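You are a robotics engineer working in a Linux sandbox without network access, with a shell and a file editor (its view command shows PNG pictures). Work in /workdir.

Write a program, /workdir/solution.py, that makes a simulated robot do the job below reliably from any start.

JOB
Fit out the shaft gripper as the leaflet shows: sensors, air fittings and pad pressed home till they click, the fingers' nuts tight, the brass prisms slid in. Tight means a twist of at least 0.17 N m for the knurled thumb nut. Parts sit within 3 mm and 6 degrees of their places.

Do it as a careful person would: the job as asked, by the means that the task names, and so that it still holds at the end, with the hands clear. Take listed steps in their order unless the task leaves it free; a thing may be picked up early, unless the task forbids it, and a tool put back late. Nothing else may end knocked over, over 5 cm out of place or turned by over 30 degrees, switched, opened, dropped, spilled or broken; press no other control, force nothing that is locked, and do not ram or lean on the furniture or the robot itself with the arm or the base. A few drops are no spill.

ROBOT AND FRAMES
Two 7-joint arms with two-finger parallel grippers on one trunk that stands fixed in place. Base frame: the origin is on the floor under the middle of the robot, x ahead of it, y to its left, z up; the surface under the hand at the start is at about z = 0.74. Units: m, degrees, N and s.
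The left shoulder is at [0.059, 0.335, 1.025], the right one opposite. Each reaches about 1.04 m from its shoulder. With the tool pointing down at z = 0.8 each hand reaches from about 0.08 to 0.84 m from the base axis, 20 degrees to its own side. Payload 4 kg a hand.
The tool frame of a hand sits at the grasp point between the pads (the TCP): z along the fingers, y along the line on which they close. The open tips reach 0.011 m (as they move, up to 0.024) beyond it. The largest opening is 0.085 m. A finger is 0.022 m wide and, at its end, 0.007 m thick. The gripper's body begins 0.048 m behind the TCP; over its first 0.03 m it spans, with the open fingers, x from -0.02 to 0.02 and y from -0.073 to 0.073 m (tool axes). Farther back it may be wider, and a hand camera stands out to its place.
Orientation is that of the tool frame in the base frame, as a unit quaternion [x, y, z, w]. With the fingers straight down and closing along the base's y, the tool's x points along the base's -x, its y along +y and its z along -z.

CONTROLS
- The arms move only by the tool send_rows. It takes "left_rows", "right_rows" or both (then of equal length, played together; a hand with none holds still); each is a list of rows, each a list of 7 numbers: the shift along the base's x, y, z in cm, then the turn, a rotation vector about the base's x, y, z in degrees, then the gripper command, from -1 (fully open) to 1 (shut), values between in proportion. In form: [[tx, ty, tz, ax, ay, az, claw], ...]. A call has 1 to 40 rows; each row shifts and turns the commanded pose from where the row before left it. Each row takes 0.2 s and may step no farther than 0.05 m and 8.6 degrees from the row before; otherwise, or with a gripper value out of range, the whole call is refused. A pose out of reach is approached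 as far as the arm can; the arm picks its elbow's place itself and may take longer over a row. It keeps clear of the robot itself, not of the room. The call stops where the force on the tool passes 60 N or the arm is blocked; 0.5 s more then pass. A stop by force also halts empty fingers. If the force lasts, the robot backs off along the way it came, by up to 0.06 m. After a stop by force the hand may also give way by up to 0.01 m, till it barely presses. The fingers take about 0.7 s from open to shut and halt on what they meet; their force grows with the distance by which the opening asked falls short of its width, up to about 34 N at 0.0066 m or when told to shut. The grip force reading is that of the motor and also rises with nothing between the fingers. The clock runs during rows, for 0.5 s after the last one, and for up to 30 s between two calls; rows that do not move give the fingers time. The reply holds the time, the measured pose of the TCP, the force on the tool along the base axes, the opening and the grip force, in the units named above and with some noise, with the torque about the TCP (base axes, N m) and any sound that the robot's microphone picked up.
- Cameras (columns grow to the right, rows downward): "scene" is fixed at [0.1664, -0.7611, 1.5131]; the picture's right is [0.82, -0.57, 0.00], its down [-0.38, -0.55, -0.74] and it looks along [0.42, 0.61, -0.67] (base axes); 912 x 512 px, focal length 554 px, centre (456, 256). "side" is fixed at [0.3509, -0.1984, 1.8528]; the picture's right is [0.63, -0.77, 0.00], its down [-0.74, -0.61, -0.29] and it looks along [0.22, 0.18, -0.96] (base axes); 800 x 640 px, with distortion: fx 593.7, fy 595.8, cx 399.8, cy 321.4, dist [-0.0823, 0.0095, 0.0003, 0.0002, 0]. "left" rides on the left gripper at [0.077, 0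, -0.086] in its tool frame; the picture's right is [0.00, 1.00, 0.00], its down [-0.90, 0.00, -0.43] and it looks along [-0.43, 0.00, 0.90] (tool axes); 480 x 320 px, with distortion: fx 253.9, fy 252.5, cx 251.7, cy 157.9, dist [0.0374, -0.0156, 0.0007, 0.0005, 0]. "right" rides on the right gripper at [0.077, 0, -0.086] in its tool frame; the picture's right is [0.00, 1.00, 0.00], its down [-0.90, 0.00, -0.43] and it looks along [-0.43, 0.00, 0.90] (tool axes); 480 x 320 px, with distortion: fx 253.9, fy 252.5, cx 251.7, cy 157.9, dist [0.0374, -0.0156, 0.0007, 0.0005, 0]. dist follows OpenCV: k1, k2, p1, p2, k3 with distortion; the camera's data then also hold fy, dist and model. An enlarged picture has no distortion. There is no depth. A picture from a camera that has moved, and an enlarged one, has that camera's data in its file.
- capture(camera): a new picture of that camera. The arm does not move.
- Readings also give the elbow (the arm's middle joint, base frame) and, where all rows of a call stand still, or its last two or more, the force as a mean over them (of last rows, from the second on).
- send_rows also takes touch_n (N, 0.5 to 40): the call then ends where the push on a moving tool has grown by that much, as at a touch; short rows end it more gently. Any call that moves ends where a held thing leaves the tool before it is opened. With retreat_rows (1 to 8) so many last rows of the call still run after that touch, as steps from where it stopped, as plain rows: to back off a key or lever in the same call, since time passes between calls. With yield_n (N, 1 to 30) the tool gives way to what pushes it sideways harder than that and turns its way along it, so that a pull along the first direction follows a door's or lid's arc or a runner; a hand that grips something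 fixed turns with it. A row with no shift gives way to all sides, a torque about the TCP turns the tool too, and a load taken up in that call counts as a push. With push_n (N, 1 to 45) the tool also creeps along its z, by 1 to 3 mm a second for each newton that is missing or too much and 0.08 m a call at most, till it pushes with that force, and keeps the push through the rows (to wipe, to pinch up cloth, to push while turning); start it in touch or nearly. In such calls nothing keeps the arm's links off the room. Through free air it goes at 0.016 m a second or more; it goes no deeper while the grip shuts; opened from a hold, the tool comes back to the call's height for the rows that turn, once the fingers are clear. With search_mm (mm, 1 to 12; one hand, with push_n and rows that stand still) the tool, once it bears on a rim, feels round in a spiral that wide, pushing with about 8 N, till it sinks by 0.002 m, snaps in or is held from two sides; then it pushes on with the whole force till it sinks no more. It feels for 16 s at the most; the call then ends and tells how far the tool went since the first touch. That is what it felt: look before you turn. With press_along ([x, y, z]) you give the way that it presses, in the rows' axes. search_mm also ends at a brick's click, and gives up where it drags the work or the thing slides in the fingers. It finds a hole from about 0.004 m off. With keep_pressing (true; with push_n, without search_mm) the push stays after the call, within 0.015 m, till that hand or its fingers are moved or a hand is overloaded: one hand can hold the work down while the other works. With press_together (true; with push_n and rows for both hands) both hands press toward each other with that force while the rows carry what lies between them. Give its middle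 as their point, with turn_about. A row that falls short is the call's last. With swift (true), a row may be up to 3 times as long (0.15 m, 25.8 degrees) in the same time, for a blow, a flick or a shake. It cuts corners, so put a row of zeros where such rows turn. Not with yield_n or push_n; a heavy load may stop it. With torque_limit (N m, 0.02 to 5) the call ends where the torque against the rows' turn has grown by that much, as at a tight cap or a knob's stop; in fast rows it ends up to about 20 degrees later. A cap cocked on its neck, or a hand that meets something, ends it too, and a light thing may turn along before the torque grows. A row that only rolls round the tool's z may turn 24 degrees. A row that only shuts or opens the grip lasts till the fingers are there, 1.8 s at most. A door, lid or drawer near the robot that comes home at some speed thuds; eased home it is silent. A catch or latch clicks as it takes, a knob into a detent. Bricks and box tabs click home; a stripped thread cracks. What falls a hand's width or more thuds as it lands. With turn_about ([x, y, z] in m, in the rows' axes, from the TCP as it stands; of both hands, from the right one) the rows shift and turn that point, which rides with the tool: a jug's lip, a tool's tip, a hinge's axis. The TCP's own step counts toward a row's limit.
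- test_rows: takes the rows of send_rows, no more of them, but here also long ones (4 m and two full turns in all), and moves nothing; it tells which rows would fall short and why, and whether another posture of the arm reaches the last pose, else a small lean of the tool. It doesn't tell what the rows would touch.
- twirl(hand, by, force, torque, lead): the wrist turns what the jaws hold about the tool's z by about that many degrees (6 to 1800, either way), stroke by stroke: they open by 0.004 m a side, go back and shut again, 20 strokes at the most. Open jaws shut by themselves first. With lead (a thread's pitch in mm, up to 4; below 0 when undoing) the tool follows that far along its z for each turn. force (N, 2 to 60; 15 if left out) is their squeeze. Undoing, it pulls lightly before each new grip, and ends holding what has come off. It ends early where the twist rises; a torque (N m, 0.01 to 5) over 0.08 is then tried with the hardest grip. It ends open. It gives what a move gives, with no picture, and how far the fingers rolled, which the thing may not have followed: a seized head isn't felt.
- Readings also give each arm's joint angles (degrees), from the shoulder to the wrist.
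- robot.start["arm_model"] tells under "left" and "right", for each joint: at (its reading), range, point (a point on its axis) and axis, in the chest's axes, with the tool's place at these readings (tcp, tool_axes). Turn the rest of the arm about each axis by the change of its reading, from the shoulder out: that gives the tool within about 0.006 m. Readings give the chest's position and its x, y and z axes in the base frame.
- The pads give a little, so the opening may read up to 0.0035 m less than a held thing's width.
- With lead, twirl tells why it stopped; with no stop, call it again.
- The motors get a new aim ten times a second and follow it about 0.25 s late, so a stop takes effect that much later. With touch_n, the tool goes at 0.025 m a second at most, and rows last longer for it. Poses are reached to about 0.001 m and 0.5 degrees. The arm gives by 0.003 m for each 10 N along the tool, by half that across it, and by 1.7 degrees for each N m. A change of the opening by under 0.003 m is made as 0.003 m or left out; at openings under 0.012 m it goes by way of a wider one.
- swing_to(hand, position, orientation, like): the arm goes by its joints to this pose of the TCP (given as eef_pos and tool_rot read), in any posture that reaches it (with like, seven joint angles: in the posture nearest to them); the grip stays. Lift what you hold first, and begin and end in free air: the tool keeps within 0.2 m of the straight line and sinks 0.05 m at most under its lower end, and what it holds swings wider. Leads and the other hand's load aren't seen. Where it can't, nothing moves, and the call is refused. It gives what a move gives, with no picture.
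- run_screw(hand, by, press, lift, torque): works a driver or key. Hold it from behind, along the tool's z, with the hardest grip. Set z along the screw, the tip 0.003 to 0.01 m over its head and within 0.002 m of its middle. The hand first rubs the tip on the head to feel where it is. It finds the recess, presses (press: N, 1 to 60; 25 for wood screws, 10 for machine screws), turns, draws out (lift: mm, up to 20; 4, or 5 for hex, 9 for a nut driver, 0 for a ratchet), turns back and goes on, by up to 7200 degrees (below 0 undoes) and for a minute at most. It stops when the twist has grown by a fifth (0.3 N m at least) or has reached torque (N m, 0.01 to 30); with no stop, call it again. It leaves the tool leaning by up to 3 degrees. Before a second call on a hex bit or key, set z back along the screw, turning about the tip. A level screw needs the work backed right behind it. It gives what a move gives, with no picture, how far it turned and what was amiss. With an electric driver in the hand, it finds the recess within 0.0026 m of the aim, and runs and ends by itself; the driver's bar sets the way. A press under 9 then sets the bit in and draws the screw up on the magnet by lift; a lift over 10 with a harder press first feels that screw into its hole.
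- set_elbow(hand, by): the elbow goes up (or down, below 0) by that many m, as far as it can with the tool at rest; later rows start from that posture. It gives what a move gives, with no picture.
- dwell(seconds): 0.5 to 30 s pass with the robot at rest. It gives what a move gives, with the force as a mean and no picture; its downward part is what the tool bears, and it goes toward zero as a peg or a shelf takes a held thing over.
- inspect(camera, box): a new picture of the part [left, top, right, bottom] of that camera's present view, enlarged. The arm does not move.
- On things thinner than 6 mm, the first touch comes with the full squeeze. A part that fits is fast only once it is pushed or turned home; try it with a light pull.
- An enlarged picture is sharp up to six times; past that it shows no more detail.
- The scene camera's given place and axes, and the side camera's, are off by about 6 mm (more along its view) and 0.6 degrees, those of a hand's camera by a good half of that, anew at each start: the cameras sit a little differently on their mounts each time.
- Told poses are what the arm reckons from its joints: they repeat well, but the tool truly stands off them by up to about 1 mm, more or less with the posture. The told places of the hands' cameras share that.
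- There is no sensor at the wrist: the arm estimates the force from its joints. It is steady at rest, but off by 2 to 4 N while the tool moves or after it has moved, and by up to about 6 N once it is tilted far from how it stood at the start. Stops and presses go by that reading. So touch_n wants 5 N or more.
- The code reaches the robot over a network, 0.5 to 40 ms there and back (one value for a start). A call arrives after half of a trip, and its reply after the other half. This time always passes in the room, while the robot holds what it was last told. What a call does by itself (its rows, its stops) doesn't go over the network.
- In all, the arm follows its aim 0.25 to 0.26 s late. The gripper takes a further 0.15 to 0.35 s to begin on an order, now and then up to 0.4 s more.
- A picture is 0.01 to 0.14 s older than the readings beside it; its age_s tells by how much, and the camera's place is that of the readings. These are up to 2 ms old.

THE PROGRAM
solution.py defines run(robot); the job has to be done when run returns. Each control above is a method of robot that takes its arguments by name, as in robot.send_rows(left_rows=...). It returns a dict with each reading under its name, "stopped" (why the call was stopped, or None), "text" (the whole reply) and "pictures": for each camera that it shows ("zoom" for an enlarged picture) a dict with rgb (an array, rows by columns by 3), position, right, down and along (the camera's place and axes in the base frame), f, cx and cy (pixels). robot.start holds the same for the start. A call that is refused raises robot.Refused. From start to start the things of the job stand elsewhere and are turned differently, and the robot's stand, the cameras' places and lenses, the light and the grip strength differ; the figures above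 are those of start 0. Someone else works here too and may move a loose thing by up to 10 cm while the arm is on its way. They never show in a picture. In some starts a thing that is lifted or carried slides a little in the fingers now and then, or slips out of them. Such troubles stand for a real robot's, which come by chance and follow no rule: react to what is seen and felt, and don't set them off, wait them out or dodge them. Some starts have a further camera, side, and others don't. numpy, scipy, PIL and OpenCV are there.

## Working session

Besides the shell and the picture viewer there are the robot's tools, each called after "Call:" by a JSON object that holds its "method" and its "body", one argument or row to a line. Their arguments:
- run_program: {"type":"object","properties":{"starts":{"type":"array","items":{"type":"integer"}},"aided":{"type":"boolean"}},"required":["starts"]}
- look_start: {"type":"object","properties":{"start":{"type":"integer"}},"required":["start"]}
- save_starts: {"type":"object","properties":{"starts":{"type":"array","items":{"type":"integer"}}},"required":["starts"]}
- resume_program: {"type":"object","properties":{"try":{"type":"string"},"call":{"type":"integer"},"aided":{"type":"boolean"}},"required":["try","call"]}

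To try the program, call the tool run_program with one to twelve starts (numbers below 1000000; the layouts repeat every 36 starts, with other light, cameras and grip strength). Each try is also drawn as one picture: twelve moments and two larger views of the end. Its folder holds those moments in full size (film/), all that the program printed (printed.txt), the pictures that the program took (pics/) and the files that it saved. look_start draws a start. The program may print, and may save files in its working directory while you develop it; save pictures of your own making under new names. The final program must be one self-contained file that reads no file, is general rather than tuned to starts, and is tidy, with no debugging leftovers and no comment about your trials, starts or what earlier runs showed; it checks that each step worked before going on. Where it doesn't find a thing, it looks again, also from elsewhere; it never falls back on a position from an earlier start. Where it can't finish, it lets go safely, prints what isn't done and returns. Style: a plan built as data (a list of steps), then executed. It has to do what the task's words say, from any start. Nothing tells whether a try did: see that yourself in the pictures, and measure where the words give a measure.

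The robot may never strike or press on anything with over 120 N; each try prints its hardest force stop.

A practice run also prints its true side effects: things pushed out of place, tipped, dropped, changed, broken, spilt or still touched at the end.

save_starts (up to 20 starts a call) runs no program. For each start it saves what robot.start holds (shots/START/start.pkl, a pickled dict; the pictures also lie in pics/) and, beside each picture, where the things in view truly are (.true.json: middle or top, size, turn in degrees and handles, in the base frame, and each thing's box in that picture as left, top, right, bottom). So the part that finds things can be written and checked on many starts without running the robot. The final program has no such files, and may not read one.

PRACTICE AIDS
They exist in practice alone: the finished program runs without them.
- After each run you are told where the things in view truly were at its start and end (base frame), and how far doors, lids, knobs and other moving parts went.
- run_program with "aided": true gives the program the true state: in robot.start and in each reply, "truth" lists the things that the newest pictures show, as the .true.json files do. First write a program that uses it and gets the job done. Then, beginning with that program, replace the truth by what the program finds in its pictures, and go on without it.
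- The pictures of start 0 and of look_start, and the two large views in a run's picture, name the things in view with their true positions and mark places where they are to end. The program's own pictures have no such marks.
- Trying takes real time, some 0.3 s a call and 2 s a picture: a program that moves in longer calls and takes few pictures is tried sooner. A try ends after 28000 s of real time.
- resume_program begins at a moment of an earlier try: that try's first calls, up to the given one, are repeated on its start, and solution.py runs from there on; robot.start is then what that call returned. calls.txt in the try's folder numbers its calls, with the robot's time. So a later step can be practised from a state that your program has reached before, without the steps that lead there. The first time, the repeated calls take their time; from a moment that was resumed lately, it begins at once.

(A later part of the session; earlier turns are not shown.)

```bash
cd /workdir; cat src/j_job.py
```

```text
# ---------------------------------------------------------------- carrying out the steps

ATTEMPTS = 12
DETOUR = 14.0
PUSH = {"press": 30.0, "set": 12.0, "screw": 8.0, "slide": 12.0}
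AIMS = [(0, 0), (0, 0), (1, 0), (-1, 0), (0, 1), (0, -1)]
HOME = 2 * MM
NUT_WIDTH, THREAD, PITCH, TIGHT = 24.6 * MM, 6 * MM, 1 * MM, 0.17


@dataclass
class Load:
    """A part between the jaws."""
    hand: Hand
    kind: Kind
    grasp: Grasp
    in_tool: np.ndarray

    @property
    def pose(self):
        return self.hand.pose @ self.in_tool

    @property
    def outline(self):
        return apply(self.in_tool, self.kind.shape.samples[:, :3])

    def tool_for(self, T, height=0.0):
        return raised(T @ inverse(self.in_tool), height)


class Fitter(Workplace):
    def __init__(self, robot):
        super().__init__(robot)
        self.leads = []     # where parts went missing, as (kind, place)

    def persist(self, work, *arguments):
        """Repeats a piece of work until it tells that it is done, getting clear after each mishap."""
        for _ in range(ATTEMPTS):
            try:
                if work(*arguments):
                    return True
            except self.mishaps as trouble:
                note("TROUBLE", trouble)
                print(f"Trouble: {trouble}.")
                with suppress(*self.mishaps):
                    self.withdraw()
                if isinstance(trouble, DeadEnd):
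                    break
        return False

    def advance(self, step):
        """Makes the next move toward a step; tells whether the step is then seen to be done."""
        note("STEP", step)
        if step not in self.fitted:
            self.bring(self.choose(step), step)
        if step in self.fitted and step.action == "screw":
            self.tighten(step)
        return step in self.fitted

    def stand_clear(self):
        for hand in sorted(self.hands, key=lambda hand: hand is not self.hand):
            self.park(hand)
            hand.set_opening(WIDEST)
        return True

    def lost(self, kind, place, how):
        self.leads.append((kind, place))
        return Trouble(f"the {kind.name} {how}")

    def withdraw(self):
        """Lets go of whatever a hand holds, after setting it down, and lifts the hand clear."""
        for hand in self.hands:
            if hand.holds:
                hand.feel(raised(hand.pose, TABLE_Z + 0.02 - hand.pose[2, 3]))
                hand.set_opening(hand.opening + RELEASE_GAP)
            if hand.pose[2, 3] < 0.92:
                hand.move(*(hand.eased(raised(hand.pose, height)) for height in (0.02, 0.05)))

    # -- choosing

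    def at_hand(self, kind):
        """The loose parts of a kind, the surest first, and how many more are needed."""
        wanted = sum(step.kind is kind and step not in self.fitted for step in PLAN)
        things = sorted((t for t in self.loose if t.kind is kind), key=lambda t: -t.score)[:wanted]
        return things, wanted - len(things)

    def choose(self, step):
        """The next move toward a step: a part straight to its seat, or else to a better place or attitude."""
        while self.leads:
            kind, place = self.leads.pop()
            if self.at_hand(kind)[1]:
                self.search(kind, place)
        seats = [self.body @ step.seat @ turn for turn in step.kind.alike]
        while True:
            things, missing = self.at_hand(step.kind)
            for group in ([t for t in things if t.fallen], things):
                move = Transfer(np.inf)
                for thing in (t for t in group if t.upright):
                    move = plan_transfer(self.hands, thing, seats, self.room(but=thing), best=move)
                for thing in group if move.cost > 2 * DETOUR else ():
                    move = self.plan_aside(thing, self.room(but=thing), seats, move)
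                move = (self.make_way(step, move.thing) or move) if move.hand else self.uncover(group)
                if move:
                    return move
            if not missing or not self.search(step.kind, self.body[:3, 3]):
                raise DeadEnd(f"no {step.kind.name} is to be had")

    def plan_aside(self, thing, room, seats=None, best=Transfer(np.inf)):
        """The easiest way to stand a thing on a clear spot, turned to suit the seats, or at least to lay it there."""
        kind, spot = thing.kind, flat(*self.clear_spot(thing, room), 0)
        for rank, rest in enumerate(rests_of(kind)[:1 if thing.upright else None]):
            goals = spot @ np.array(all_round(rest, 30))
            onward = np.full(len(goals), DETOUR)
            if rank:
                onward += 100 + 10 * rank + 2 * max(tilt_of(rest) - 90, 0) + 25 * goals[:, 0, 2]
            elif seats:
                ahead = [plan_transfer(self.hands, Thing(kind, T), seats, room).cost for T in goals[:1 if kind.round else None]]
                onward += np.minimum(ahead, np.inf if thing.upright else 40)
            if onward.min() < best.cost:
                best = plan_transfer(self.hands, thing, goals, room, onward, best)
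        return best

    def uncover(self, things):
        """A move that takes a neighbour away from parts that cannot be got at."""
        for thing in things:
            for other in sorted(self.loose, key=lambda t: norm(t.middle - thing.middle))[1:]:
                if norm(other.middle - thing.middle) < thing.kind.shape.radius + other.kind.shape.radius + 0.02:
                    move = self.plan_aside(other, self.room(but=other))
                    if move.hand:
                        note("UNCOVER", other.kind.name)
                        return move
        return None

    def make_way(self, step, chosen):
        """A move that gets a loose part away from the body if the step's part would shut it in."""
        near = [t for t in self.loose if t is not chosen and norm(t.middle - (self.body @ step.seat)[:3, 3]) < 0.2]
        fixed = [(BODY, self.body)] + [(s.kind.shape, self.body @ s.seat) for s in (*self.fitted, step)]
        before, after = Room(self.foreign, fixed[:-1]), Room(self.foreign, fixed)
        for thing in near:
            if self.plan_aside(thing, after).cost > self.plan_aside(thing, before).cost + 20:
                move = self.plan_aside(thing, self.room(but=thing))
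                if move.hand:
                    note("MAKE WAY", thing.kind.name)
                    return move
        return None

    # -- taking and putting down

    def bring(self, move, step):
        in_body = inverse(self.body) @ move.goal
        load = self.take(move)
        try:
            if not move.to_seat:
                return self.set_down(load, move.goal)
            clicked = self.insert(load, step, in_body)
        except self.mishaps as trouble:
            if not load.hand.holds:
                raise self.lost(load.kind, load.pose[:3, 3], "slipped out of the jaws") from trouble
            note("GIVE UP", trouble)
            move.hand.shunned.append(move.goal @ move.grasp.tool)
            self.set_down(load, move.start)
            self.refind_body()
            raise
        self.release(load)
        self.confirm(step, clicked)

    def take(self, move):
        hand, thing, grasp, shape = move.hand, move.thing, move.grasp, move.thing.kind.shape
        note("take", hand.name, "cost", round(move.cost), "lean", round(180 - tilt_of(move.start @ grasp.tool)), round(180 - tilt_of(move.goal @ grasp.tool)), grasp.grip.across, grasp.grip.at, grasp.grip.aside, thing.middle, "seat" if move.to_seat else move.goal[:3, 3])
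        self.use(hand)
        hand.set_opening(grasp.width + grasp.gap, wait=False)
        hand.shunned.append(move.start @ grasp.tool)
        self.travel(hand, hand.eased(raised(move.start @ grasp.tool, LOOK_HEIGHT)))
        view, covers = hand.look(apply(move.start, shape.corners), 0.01), self.standing(but=thing)
        found = max((refine([view], shape, T, ON_BENCH, (3, 2, 1, 0.6, 0.4), covers)
                     for T in (move.start, recognise(view, shape, [move.start], thing.middle, 0.008, covers).pose)),
                    key=lambda f: f.score)
        note("pre", view.n, round(found.score, 2), wdelta(move.start, found.pose))
        if found.score < FAINT:
            self.loose.remove(thing)
            raise self.lost(thing.kind, thing.middle, "is no longer where it was")
        thing.pose = found.pose
        tool = found.pose @ grasp.tool
        hand.move(hand.eased(raised(tool, LOOK_HEIGHT - 0.01)))
        short = hand.feel(hand.eased(raised(tool, 0.02)), tool)
        if short > 0.002:
            raise Trouble("the jaws met something on the way down")
        hand.set_opening(0)
        self.loose.remove(thing)
        if abs(hand.opening - grasp.width) > 0.003:
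            hand.set_opening(max(hand.opening, grasp.width) + grasp.gap)
            raise self.lost(thing.kind, thing.middle, "is not between the jaws")
        hand.shunned.pop()
        off = inverse(hand.pose) @ tool
        centred = pose(off[:3, 3] * (1, 0, 1), turn_between(np.eye(4), off) * (0, 1, 0))
        load = Load(hand, thing.kind, grasp, centred @ inverse(grasp.tool))
        self.watch(load, [0])
        return load

    def watch(self, load, slides=range(-4, 13, 2)):
        """Looks how the part sits in the jaws now; slides (mm) are how far down it may have gone."""
        hand, shape, covers = load.hand, load.kind.shape, self.standing()
        if not hand.holds:
            raise Trouble(f"the {load.kind.name} is not in the jaws")
        view = hand.look(apply(load.pose, shape.corners), 0.008)
        tries = [(refine([view], shape, raised(load.pose, -slide * MM), (3e-4, 2e-4, 1e-3 if slide else 2e-4, 0.1, 0.2, 0.1),
                         (0.8, 0.5, 0.4), covers, hand.pose), 0.05 * bool(slide)) for slide in slides]
        found = max(tries, key=lambda t: t[0].score - t[1])[0]
        swung = refine([view], shape, found.pose, (0.002, 2e-4, 0.002, 0.1, 3, 0.1), (3, 2, 1, 0.6, 0.4), covers, hand.pose)
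        note("watch", view.n, round(found.score, 2), wdelta(load.pose, found.pose)[:3], round(swung.score, 2), hand.opening)
        keep("held", view.n, load.kind.name, load.in_tool)
        found = swung if swung.score > found.score + 0.15 else found
        if found.score > PASSABLE:
            load.in_tool = inverse(hand.pose) @ found.pose

    def release(self, load):
        hand = load.hand
        hand.set_opening(load.grasp.width + RELEASE_GAP)
        hand.move(*(hand.eased(raised(hand.pose, height)) for height in (0.015, 0.035)))

    def set_down(self, load, goal):
        hand = load.hand
        self.travel(hand, hand.eased(load.tool_for(goal, 0.03)), load.outline)
        self.watch(load)
        hand.move(hand.eased(load.tool_for(goal, 0.02)))
        hand.feel(load.tool_for(goal, -0.002), touch=5)
        note("down", wdelta(goal, load.pose))
        self.enter(Thing(load.kind, goal))
        self.release(load)

    # -- seating

    def insert(self, load, step, in_body):
        """Brings the held part over its seat and down as far as it goes; tells whether it clicked."""
        hand, lead_in = load.hand, load.kind.lead_in * MM
        end = THREAD if step.action == "screw" else load.grasp.let_go

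        def seat():
            return self.body @ self.play(step) @ in_body

        def sight(margin, reach):
            self.watch(load)
            view, covers = hand.look(seat()[:3, 3], margin), [(load.kind.shape, load.pose)]
            seen = self.follow_body([view], reach, covers)
            self.follow_finger(view, step, covers)
            return seen

        self.travel(hand, load.tool_for(seat(), lead_in + 0.02), load.outline, descend=False)
        if not sight(0.09, 5) and not self.follow_body([hand.look()], 12, [(load.kind.shape, load.pose)]):
            raise Trouble("the body is no longer where it was")
        hand.move(hand.eased(load.tool_for(seat(), lead_in + 0.015)), load.tool_for(seat(), lead_in + 0.005))
        for aim in AIMS:
            sight(0.055, 1.5)
            target = shifted(seat(), np.r_[aim, 0] * MM)
            hand.settle_at(load.tool_for(target, lead_in + 0.002))
            free, clicks = hand.force, hand.clicks
            note("miss", wdelta(target, load.pose), free)
            if hand.feel(load.tool_for(target, end - 0.004)) > 0.005 or step.action == "press":
                hand.press(PUSH[step.action], load.tool_for(target, end - 0.005)[2, 3], free)
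            note("at", wdelta(target, load.pose), hand.force)
            if step.action == "press" and hand.clicks > clicks:
                return True
            if step.action == "press" or (load.pose - target)[2, 3] > end + HOME:
                self.watch(load, range(-20, 13, 2))
            if (load.pose - target)[2, 3] < (lead_in - 0.004 if step.action == "press" else end + HOME):
                return False
            hand.move(raised(hand.pose, 0.004), load.tool_for(target, lead_in + 0.005))
        raise Trouble(f"the {load.kind.name} does not go in")

    def finger_under(self, step):
        return next((s for s in self.fitted if step.kind is PRISMS and np.allclose(s.seat @ PRISM_IN_FINGER, step.seat)), None)

    def play(self, step):
        """How far the finger that takes a step's part stands off its own seat."""
        finger = self.finger_under(step)
        return self.fitted[finger] @ inverse(finger.seat) if finger else np.eye(4)

    def follow_finger(self, view, step, covers):
        finger = self.finger_under(step)
        if finger:
            found = refine([view], FINGER, self.body @ self.fitted[finger], (5e-4, 5e-4, 1e-5, 1e-3, 1e-3, 1),
                           (1.5, 1, 0.6, 0.4), self.standing(but=finger) + covers)
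            note("finger", round(found.score, 2), delta(self.body @ step.seat, found.pose @ PRISM_IN_FINGER)[[0, 1, 5]])
            if found.score > LIKELY:
                self.fitted[finger] = inverse(self.body) @ found.pose

    def inspect(self, step, heights=(0, 4, 8, 12)):
        """Where a step's part is, if it is seen over its seat, from where the hand is or else from elsewhere."""
        shape = step.kind.shape
        for roll in (None, 60, -60):
            seat = self.body @ self.play(step) @ step.seat
            if roll is not None:
                self.follow_body([self.face(apply(seat, shape.middle), 0.1, roll).look()], 12)
            view = self.hand.look(apply(seat, shape.corners), 0.015)
            found = max((refine([view], shape, raised(seat, height * MM), (4e-4, 4e-4, 0.004, 0.3, 0.3, 1),
                                (3, 2, 1, 0.6, 0.4), self.standing(but=step)) for height in heights), key=lambda f: f.score)
            note("check", view.n, round(found.score, 2), delta(seat, found.pose))
            if found.score > LIKELY:
                return found.pose, (found.pose - seat)[2, 3]
        self.fitted.pop(step, None)
        raise self.lost(step.kind, seat[:3, 3], "is not on its seat")

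    def confirm(self, step, clicked):
        """Makes sure that a part that was let go is home, and pushes it there if it is not."""
        end = THREAD * (step.action == "screw")
        seen, height = self.inspect(step)
        if (step.action == "press" and not clicked) or (step.action == "slide" and height > HOME):
            clicked = self.push_home(step, seen) and step.action == "press"
            seen, height = self.inspect(step)
        if height > end + 1.5 * HOME and not clicked:
            self.enter(Thing(step.kind, seen))
            raise Trouble(f"the {step.kind.name} stands {height / MM:.0f} mm above its seat")
        self.fitted[step] = raised(inverse(self.body) @ seen, end - height)

    def push_home(self, step, seen):
        """Presses on top of a part with the shut jaws; tells whether it clicked."""
        hand, shape = self.hand, step.kind.shape
        tips = jaws_outline(0.0) @ hand.pose[:3, :3].T
        tip = tips[tips[:, 2] < tips[:, 2].min() + MM].mean(0)
        touching = hand.pose.copy()
        touching[:3, 3] = apply(seen, shape.corners[:, 2].max() * UP) - tip
        hand.move(hand.eased(raised(touching, 0.01)))
        hand.set_opening(0)
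        free, clicks = hand.force, hand.clicks
        deepest = raised(touching, (self.body @ step.seat - seen)[2, 3] - 0.004)
        hand.feel(hand.eased(touching), deepest)
        hand.press(1.2 * PUSH[step.action], deepest[2, 3], free)
        note("pushed", wdelta(deepest, hand.pose))
        hand.move(hand.eased(raised(touching, 0.03)))
        hand.set_opening(0.045)
        return hand.clicks > clicks

    # -- the nuts

    def tighten(self, step):
        """Runs a nut down its stud and turns on, till the twist is felt and the nut is seen to be down."""
        hand, stroke = plan_stroke(self.hands, self.body @ step.seat, self.room(but=step))
        if not hand:
            raise Trouble("no hand can turn the nut")
        stroke, middle = inverse(self.body) @ stroke, len(stroke) // 2
        height = (self.fitted[step] - step.seat)[2, 3]
        self.use(hand)
        hand.set_opening(NUT_WIDTH + PICK_GAP, wait=False)
        self.travel(hand, hand.eased(raised(self.body @ stroke[middle], 0.03)))
        self.follow_body([hand.look((self.body @ step.seat)[:3, 3], 0.07)], 3)
        stroke = self.body @ stroke
        note("stroke", hand.name, len(stroke), round(180 - tilt_of(stroke[0])))
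        hand.move(hand.eased(raised(stroke[middle], height + 0.012)), *(raised(T, height) for T in stroke[middle::-1]))
        twists = []
        while len(twists) < 2 or (len(twists) < 6 and np.mean(twists) < TIGHT):
            hand.set_opening(0)
            if abs(hand.opening - NUT_WIDTH) > 0.003:
                break
            if height > -0.1 * MM:
                self.sweep(hand, [raised(T, height) for T in stroke], push=0.002, readings=1)
                height -= PITCH * norm(turn_between(stroke[0], stroke[-1])) / 360
            else:
                twists.append(self.sweep(hand, stroke, pace=1.3) - self.sweep(hand, stroke))
        note("twists", np.array(twists))
        hand.set_opening(NUT_WIDTH + RELEASE_GAP)
        hand.move(*stroke[:middle + 1], *(hand.eased(raised(stroke[middle], up)) for up in (0.015, 0.035)))
        _, height = self.inspect(step, (0, 3, 6))
        self.fitted[step] = raised(step.seat, np.clip(height, 0, THREAD))
        if height > HOME or np.mean(twists or 0) < TIGHT:
            raise Trouble("the nut is not tight")

    @staticmethod
    def sweep(hand, stroke, push=0.0, pace=8.5, readings=6):
        """Turns the hand through a stroke, opens it and goes back; tells the mean torque against the turn."""
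        torques = []
        for leg in np.array_split(hand.steps_through([raised(T, -push) for T in stroke[1:]], turn_pace=pace), readings):
            hand.play(leg)
            torques.append(hand.torque[2])
        hand.set_opening(NUT_WIDTH + RELEASE_GAP)
        hand.move(*stroke[::-1])
        return np.mean(torques)


def run(robot):
    fitter, to_do = Fitter(robot), list(PLAN)
    if fitter.persist(fitter.survey):
        while to_do and fitter.persist(fitter.advance, to_do[0]):
            to_do.pop(0)
    fitter.persist(fitter.stand_clear)
    for step in to_do:
        print(f"Not done: {step}.")
    if not to_do:
        print("The shaft gripper is fitted out.")
```

```bash
cd /workdir; cat src/f_hand.py src/g_plan.py
```

```text
# ---------------------------------------------------------------- one arm with its camera

DOWN = pose(rotvec=(0, 180, 0))
SHOULDER = np.array([0.059, 0.335, 1.025])
ROW_SHIFT, ROW_TURN, MOST_ROWS = 0.04, 8.0, 40
UPPER_ARM, FOREARM, WRIST_BACK, LONGEST = 0.4208, 0.3143, 0.3095, 0.731
MOST_BEND, MOST_ROLL, MOST_LEAN = 108.0, 182.0, 72.0


class Trouble(Exception):
    """An attempt did not work out."""


class DeadEnd(Trouble):
    """Another attempt would not help."""


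def pointing_down(x, y, z, yaw=0.0):
    """A tool pose with the jaws straight down; at yaw 0 the camera looks away from the robot."""
    return flat(x, y, z, yaw) @ DOWN


def lean_and_yaw(T):
    """Splits a tool pose into a lean from straight down (a rotation vector) and a yaw."""
    lean = least_turn(-UP, T[:3, 2])
    return lean, yaw_of(pose(rotvec=-lean) @ T @ DOWN)


class Hand:
    def __init__(self, robot, name):
        self.robot, self.name = robot, name
        self.side = 1 if name == "left" else -1
        self.shoulder = SHOULDER * (1, self.side, 1)
        self.lens = robot.capture(camera=name)["pictures"][name]
        self.mount_error = np.eye(4)
        self.claw = -1.0
        self.sounds = []
        self.shunned = []       # tool poses at which something went wrong
        self.read(robot.start)

    def read(self, reply):
        self.pose = pose(reply[self.name + "_eef_pos"])
        self.pose[:3, :3] = Rotation.from_quat(reply[self.name + "_tool_rot"]).as_matrix()
        self.opening = reply[self.name + "_opening"]
        self.force = np.array(reply[self.name + "_wrist_force"])
        self.torque = np.array(reply[self.name + "_ft_torque"])
        self.joints = np.array(reply[self.name + "_joint angles"])
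        if reply.get("heard"):
            self.sounds.append(str(reply["heard"]))
        return reply

    @property
    def camera_in_tool(self):
        return CAMERA_MOUNT @ self.mount_error

    @property
    def holds(self):
        return self.claw > 0.99 and self.opening > 0.004

    @property
    def clicks(self):
        return sum("snap" in sound or "click" in sound for sound in self.sounds)

    # -- what it can reach

    def to_wrist(self, tools):
        return tools[..., :3, 3] - WRIST_BACK * tools[..., :3, 2] - self.shoulder

    def posture(self, tools):
        """The seven joint angles, with the elbow on top, for a tool pose or an array of them."""
        x, y, z = (tools[..., :3, i] for i in range(3))
        to_wrist = self.to_wrist(tools)
        span, way = np.linalg.norm(to_wrist, axis=-1, keepdims=True), unit(to_wrist)
        across = unit(np.cross(UP, way))
        cosine = np.clip((FOREARM ** 2 + span ** 2 - UPPER_ARM ** 2) / (2 * FOREARM * span), -1, 1)
        forearm = cosine * way + np.sqrt(1 - cosine ** 2) * np.cross(across, way)
        upper_arm = unit(to_wrist - FOREARM * forearm)
        swing, twist, roll = self.side * np.degrees(np.arctan2(
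            [-way[..., 1], dot(z, across), -dot(forearm, y)],
            [way[..., 0], dot(z, np.cross(across, forearm)), dot(forearm, x)]))
        return np.array([swing, angle_between(UP, upper_arm), 0 * swing, angle_between(upper_arm, forearm),
                         twist, angle_between(forearm, z), roll])

    def effort(self, tools, lift):
        """How awkward each of an array of tool poses is; infinite where it, or a lift from it, is out of reach."""
        to_wrist, lean = self.to_wrist(tools), angle_between(-UP, tools[..., :3, 2])
        span, stretch = np.sort(np.linalg.norm([to_wrist, to_wrist + lift * UP], axis=-1), axis=0)
        able = (stretch < LONGEST) & (span > 0.27) & (lean < MOST_LEAN) & (np.abs(tools[..., 2, 1]) < 0.6)
        tools, lean = tools[able], lean[able]
        twist, bend, roll = np.abs(self.posture(tools)[4:])
        cost = (0.25 * lean + 10 * ramp(lean, 45, 65) + 40 * np.abs(tools[:, 2, 1])
                + 15 * ramp(stretch[able], LONGEST - 0.016, LONGEST) ** 2 + roll / 60 + 30 * ramp(roll, 135, 165)
                + 30 * ramp(bend, 30, 15) + 30 * ramp(bend, MOST_BEND - 10, MOST_BEND) + 30 * ramp(twist, 95, 125))
        for T in self.shunned:
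            cost += 15 * ((np.abs(tools - T) < (0.35, 0.35, 0.35, 0.02)).all((1, 2)))
        efforts = np.full(able.shape, np.inf)
        efforts[able] = np.where((bend < MOST_BEND) & (twist < 125), cost, np.inf)
        return efforts

    def eased(self, T):
        """The pose, tipped outward and shifted toward the shoulder as far as it takes to be in reach."""
        outward = unit(self.to_wrist(T) * (1, 1, 0))
        leans = (turned(T, np.cross(outward, UP) * lean) for lean in range(0, 90, 2))
        T = next((L for L in leans if self.posture(L)[5] < MOST_BEND), T)
        to_wrist = self.to_wrist(T)
        excess = norm(to_wrist[:2]) - np.sqrt(max(LONGEST ** 2 - to_wrist[2] ** 2, 0.01))
        return shifted(T, -max(excess, 0) * outward)

    def viewpoint(self, point, distance, roll):
        """A pose that points at a point from a distance, leaning no more than the reach asks for.

        roll is the last joint's angle: at 0 the camera looks toward the shoulder, at 180 away from it.
        """
        outward = unit((point - self.shoulder) * (1, 1, 0))
        T = pointing_down(*(point + distance * UP), np.degrees(np.arctan2(*outward[1::-1])) + 180 - self.side * roll)
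        leans = (turned(T, np.cross(outward, UP) * lean, point) for lean in range(0, 60, 2))
        return next((L for L in leans if norm(self.to_wrist(L)) < LONGEST - 0.015), self.eased(T))

    # -- moving

    def send(self, steps, **options):
        """Plays steps of (shift in m, turn in degrees) with the present grip; tells why they ended early, if they did."""
        rows = [[float(v) for v in (*(np.array(s[:3]) * 100), *s[3:], self.claw)] for s in steps]
        reply = self.read(self.robot.send_rows(**{self.name + "_rows": rows}, **options))
        return reply["stopped"] or next((f"{key}: {reply[key]}" for key in reply if "out of reach" in key), None)

    def hold_still(self, rows=2):
        self.send([np.zeros(6)] * rows)

    def path(self, goals, pace):
        """For each goal, the poses that lead to it, turning the way round that the last joint allows."""
        legs, here, roll = [], self.pose, self.joints[6]
        for goal in goals:
            (lean0, yaw0), (lean1, yaw1) = lean_and_yaw(here), lean_and_yaw(goal)
            roll += wrap(self.posture(goal)[6] - self.posture(here)[6] + self.side * (yaw1 - yaw0))
            turn = min((wrap(yaw1 - yaw0) + k * 360 for k in (-1, 0, 1)),
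                       key=lambda t: abs(t) + 30 * max(abs(roll - self.side * t) - MOST_ROLL, 0))
            roll = np.clip(roll - self.side * turn, -175, 175)
            start, way = here[:3, 3], goal[:3, 3] - here[:3, 3]
            n = int(np.ceil(max(norm(way) / pace, np.hypot(turn, norm(lean1 - lean0)) / ROW_TURN) - 1e-4))
            legs.append([turned(pointing_down(*(start + s * way), yaw0 + s * turn), lean0 + s * (lean1 - lean0))
                         for s in np.linspace(0, 1, n + 1)])
            here = goal
        return legs

    def steps_through(self, goals, pace=ROW_SHIFT, turn_pace=8.5):
        steps = []
        for leg in self.path(goals, pace):
            for here, there in zip(leg, leg[1:]):
                step = np.r_[there[:3, 3] - here[:3, 3], turn_between(here, there)]
                pieces = int(norm(step[3:]) / turn_pace) + 1
                steps += [step / pieces] * pieces
        return steps

    def play(self, steps):
        for first in range(0, len(steps), MOST_ROWS):
            stop = self.send(steps[first:first + MOST_ROWS])
            if stop:
                raise Trouble(f"the {self.name} arm stopped: {stop}")

    def move(self, *goals):
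        self.play(self.steps_through(goals) + [np.zeros(6)] * 2)

    def settle_at(self, goal):
        """Goes to a goal nearby and corrects what it missed it by."""
        for _ in range(3):
            self.move(goal)
            if norm((self.pose - goal)[:2, 3]) < 0.4 * MM:
                break

    def swing(self, goal):
        """Goes to a goal high over the bench by the joints, which brings the elbow back on top."""
        self.read(self.robot.swing_to(hand=self.name, position=goal[:3, 3].tolist(), like=self.posture(goal).tolist(),
                                      orientation=Rotation.from_matrix(goal[:3, :3]).as_quat().tolist()))

    def feel(self, *goals, touch=6.0):
        """Goes slowly through goals until something is touched; tells how far above the last the tool is then."""
        pace = max(0.005, norm((goals[-1] - self.pose)[:3, 3]) / 25)
        self.send(self.steps_through(goals, pace)[:MOST_ROWS] or [np.zeros(6)], touch_n=touch)
        return (self.pose - goals[-1])[2, 3]

    def press(self, force, deepest, free):
        """Pushes straight down, giving way sideways, till a click, the force or the depth, and lets up again.

        free is the force reading in free air.
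        """
        start, sent, clicks = self.pose[:3, 3], np.zeros(3), self.clicks
        inward = unit((self.shoulder - start) * (1, 1, 0))
        for _ in range(30):
            felt = self.force - free
            if felt[2] > (min(force, 10) if self.clicks > clicks else force) or self.pose[2, 3] < deepest:
                break
            down = 2.5 * MM * ramp(norm(felt[:2]), 5, 2)
            step = np.r_[np.clip(felt[:2] * 0.2 * MM, -MM, MM), -down] + 0.12 * down * inward
            if self.send([np.r_[step, 0, 0, 0]]):
                return
            sent += step
        note("press", np.round((self.pose[:3, 3] - start) * 1000, 1), self.force - free)
        self.send([np.r_[self.pose[:3, 3] - start - sent, 0, 0, 0] / 3] * 3)

    def set_opening(self, opening, wait=True):
        self.claw = float(np.clip(1 - 2 * opening / WIDEST, -1, 1))
        if wait:
            self.hold_still(1)

    # -- looking

    def look(self, points=None, margin=0.0):
        """A picture enlarged round points of the base frame; with none, the whole view."""
        height, width = self.lens["rgb"].shape[:2]
        size = np.array([width, height], float)
        middle, half = size / 2, size / 2
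        if points is not None:
            seen = apply(inverse(self.pose @ self.camera_in_tool), np.atleast_2d(points))
            depth = np.maximum(seen[:, 2:], 0.03)
            pixels = self.lens["f"] * seen[:, :2] / depth + (self.lens["cx"], self.lens["cy"])
            rim = self.lens["f"] * margin / depth
            low, high = (pixels - rim).min(0), (pixels + rim).max(0)
            half = size / 2 * np.clip(((high - low) / size).max(), 1 / 6, 1)
            middle = np.clip((low + high) / 2, half, size - half)
        frame = [int(round(v)) for v in (*(middle - half), *(middle + half))]
        picture = self.robot.inspect(camera=self.name, box=frame)["pictures"]["zoom"]
        return View(picture, self.pose, self.camera_in_tool, self.opening)


# ---------------------------------------------------------------- the plan

ACROSS = {"x": (0, 0, 90), "y": (0, 0, 0), "z": (90, 0, 0)}


@dataclass(frozen=True)
class Grip:
    """A way to hold a part, in mm."""
    at: tuple                   # the part's point between the pads
    width: float
    beyond: float               # how far the tips reach past that point
    across: str = "y"           # the part's axis along which the jaws close
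    cost: float = 0.0
    stays_above: float = 0.0    # the height over the seat below which the jaws have no room
    aside: float = 0.0          # how far off the pads' middle the point is


def pinches(across, width, *points):
    """Grips with the very tips, for a part that has fallen; the first point is the best."""
    return tuple(Grip(at, width, 3.5, across, 10 + 2 * i + 0.5 * abs(aside), aside=aside)
                 for i, at in enumerate(points) for aside in (-7, 0, 7))


@dataclass(frozen=True, eq=False)
class Kind:
    name: str
    shape: Shape
    colour: str
    patch: float        # the least area of that colour that it shows, m^2
    alike: tuple        # the turns that leave it as it was
    falls: tuple        # the sides on which it can lie, the handiest first
    lead_in: float      # how far above its seat it meets its pin, socket or slot, mm
    grips: tuple        # those with which it can be seated
    pinches: tuple

    @property
    def round(self):
        return self.alike is ROUND


@dataclass(frozen=True, eq=False)
class Step:
    action: str         # "press", "set", "screw" or "slide"
    kind: Kind
    place: str
    seat: np.ndarray    # the part's pose in the body's frame

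    def __str__(self):
        return f"{self.action} a {self.kind.name} {self.place}"


ROUND = tuple(all_round(np.eye(4), 15))
EITHER_END_UP = (np.eye(4), pose((0, 0, 36 * MM), (180, 0, 0)))
ON_SIDE_OR_HEAD = ((1, 0, 0), (0, 0, 1))

PADS = Kind("pad", PAD, "red", 1e-4, ROUND, ON_SIDE_OR_HEAD, 13.5,
            (Grip((0, 0, 15), 24, 9), Grip((0, 0, 21), 24, 8, cost=5)),
            pinches("y", 24, (0, 0, 14), (0, 0, 22), (0, 0, 6)) + pinches("y", 18, (0, 0, 36)) + pinches("z", 44, (0, 0, 22)))
SENSORS = Kind("sensor", SENSOR, "orange", 4e-5, ROUND, ON_SIDE_OR_HEAD, 18,
               (Grip((0, 0, 39), 12, 14), Grip((0, 0, 43), 12, 9, cost=5)),
               pinches("y", 12, (0, 0, 30), (0, 0, 44), (0, 0, 10)) + pinches("z", 54, (0, 0, 27)))
VALVES = Kind("throttle valve", VALVE, "blue", 6e-5, ROUND, ON_SIDE_OR_HEAD, 12,
              (Grip((0, 0, 14), 19, 9), Grip((0, 0, 18), 19, 7, cost=5)),
              pinches("y", 19, (0, 0, 12), (0, 0, 19), (0, 0, 5)) + pinches("y", 11.4, (0, 0, 31))
              + pinches("z", 36, (0, 0, 18)))
SILENCERS = Kind("silencer", SILENCER, "brown", 1e-4, ROUND, ((1, 0, 0.04), (0, 0, 1)), 12,
                 (Grip((0, 0, 28), 17, 10), Grip((0, 0, 30), 17, 8, cost=3)),
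                 pinches("y", 17, (0, 0, 26), (0, 0, 33)) + pinches("y", 19, (0, 0, 7)) + pinches("z", 41, (0, 0, 20.5)))
FINGERS = Kind("finger", FINGER, "metal", 2e-4, (np.eye(4),),
               ((0, 1, 0), (0, -1, 0), (1, 0, 0), (-0.57, 0, -0.82), (-0.684, 0, 0.729)), 22,
               (Grip((29, 0, 56), 29.6, 12), Grip((28.8, 0, 54), 20, 10, "x")),
               pinches("y", 29.6, *((x, 0, z) for x, z in ((29, 30), (29, 46), (27, 10), (8, 6), (30, 62), (-12, 6), (-30, 6))))
               + pinches("x", 20, *((28.8, y, z) for y in (0, -8, 8) for z in (42, 26, 54)))
               + pinches("z", 12.1, *((x, y, 6.05) for x in (-8, -28) for y in (0, -8, 8))))
NUTS = Kind("thumb nut", NUT, "black", 2e-4, ROUND, ((0.92, 0, -0.39), *ON_SIDE_OR_HEAD), 10,
            (Grip((0, 0, 18.5), 24.6, 7), Grip((0, 0, 20), 24.6, 4, cost=5)),
            pinches("y", 24.6, (0, 0, 18.5)) + pinches("y", 13.6, (0, 0, 6)) + pinches("z", 24, (0, 0, 12)))
PRISMS = Kind("prism", PRISM, "brass", 2.5e-4, EITHER_END_UP, ((1, 0, 0), (-1, 0, 0), (0, 1, 0), (-0.5, 0.87, 0)), 36,
              (Grip((10.5, 0, 28), 29.6, 9), Grip((0, 0, 31.5), 24.5, 5, "x", cost=28, stays_above=36)),
              pinches("y", 29.6, (1, 0, 18), (4, 0, 26), (8, 0, 31)) + pinches("x", 24.5, (0, 0, 32), (0, -4, 32), (0, 4, 32))
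              + pinches("z", 36, (3, 0, 18), (5, 8, 18)))


def on_body(x, y, z, yaw=0.0):
    return flat(x * MM, y * MM, z * MM, yaw)


SIDES = {"left": 1, "right": -1}
SLIDES = {f"{row} {side}": on_body(x, y * 71.0, SLIDE_TOP, -90 * y)
          for row, x in (("back", ROW), ("front", -ROW)) for side, y in SIDES.items()}
NUT_ON_FINGER, PRISM_IN_FINGER = on_body(-22, 0, 12.1), on_body(41.4, 0, 36.2)

PLAN = [
    Step("press", PADS, "onto the middle pin", on_body(0, 0, 52.5)),
    *(Step("press", SENSORS, f"into the {side} socket", on_body(0, y * SOCKET, 56.5)) for side, y in SIDES.items()),
    *(Step("press", VALVES, f"onto the inner {side} nipple", on_body(NIPPLE, y * 25, MANIFOLD_TOP))
      for side, y in SIDES.items()),
    *(Step("press", SILENCERS, f"onto the outer {side} nipple", on_body(NIPPLE, y * 75, MANIFOLD_TOP))
      for side, y in SIDES.items()),
    *(Step("set", FINGERS, f"on the {name} slide", slide) for name, slide in SLIDES.items()),
    *(Step("screw", NUTS, f"onto the {name} stud", slide @ NUT_ON_FINGER) for name, slide in SLIDES.items()),
    *(Step("slide", PRISMS, f"into the {name} finger", slide @ PRISM_IN_FINGER) for name, slide in SLIDES.items()),
]
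KINDS = (FINGERS, PRISMS, PADS, VALVES, SILENCERS, NUTS, SENSORS)
```

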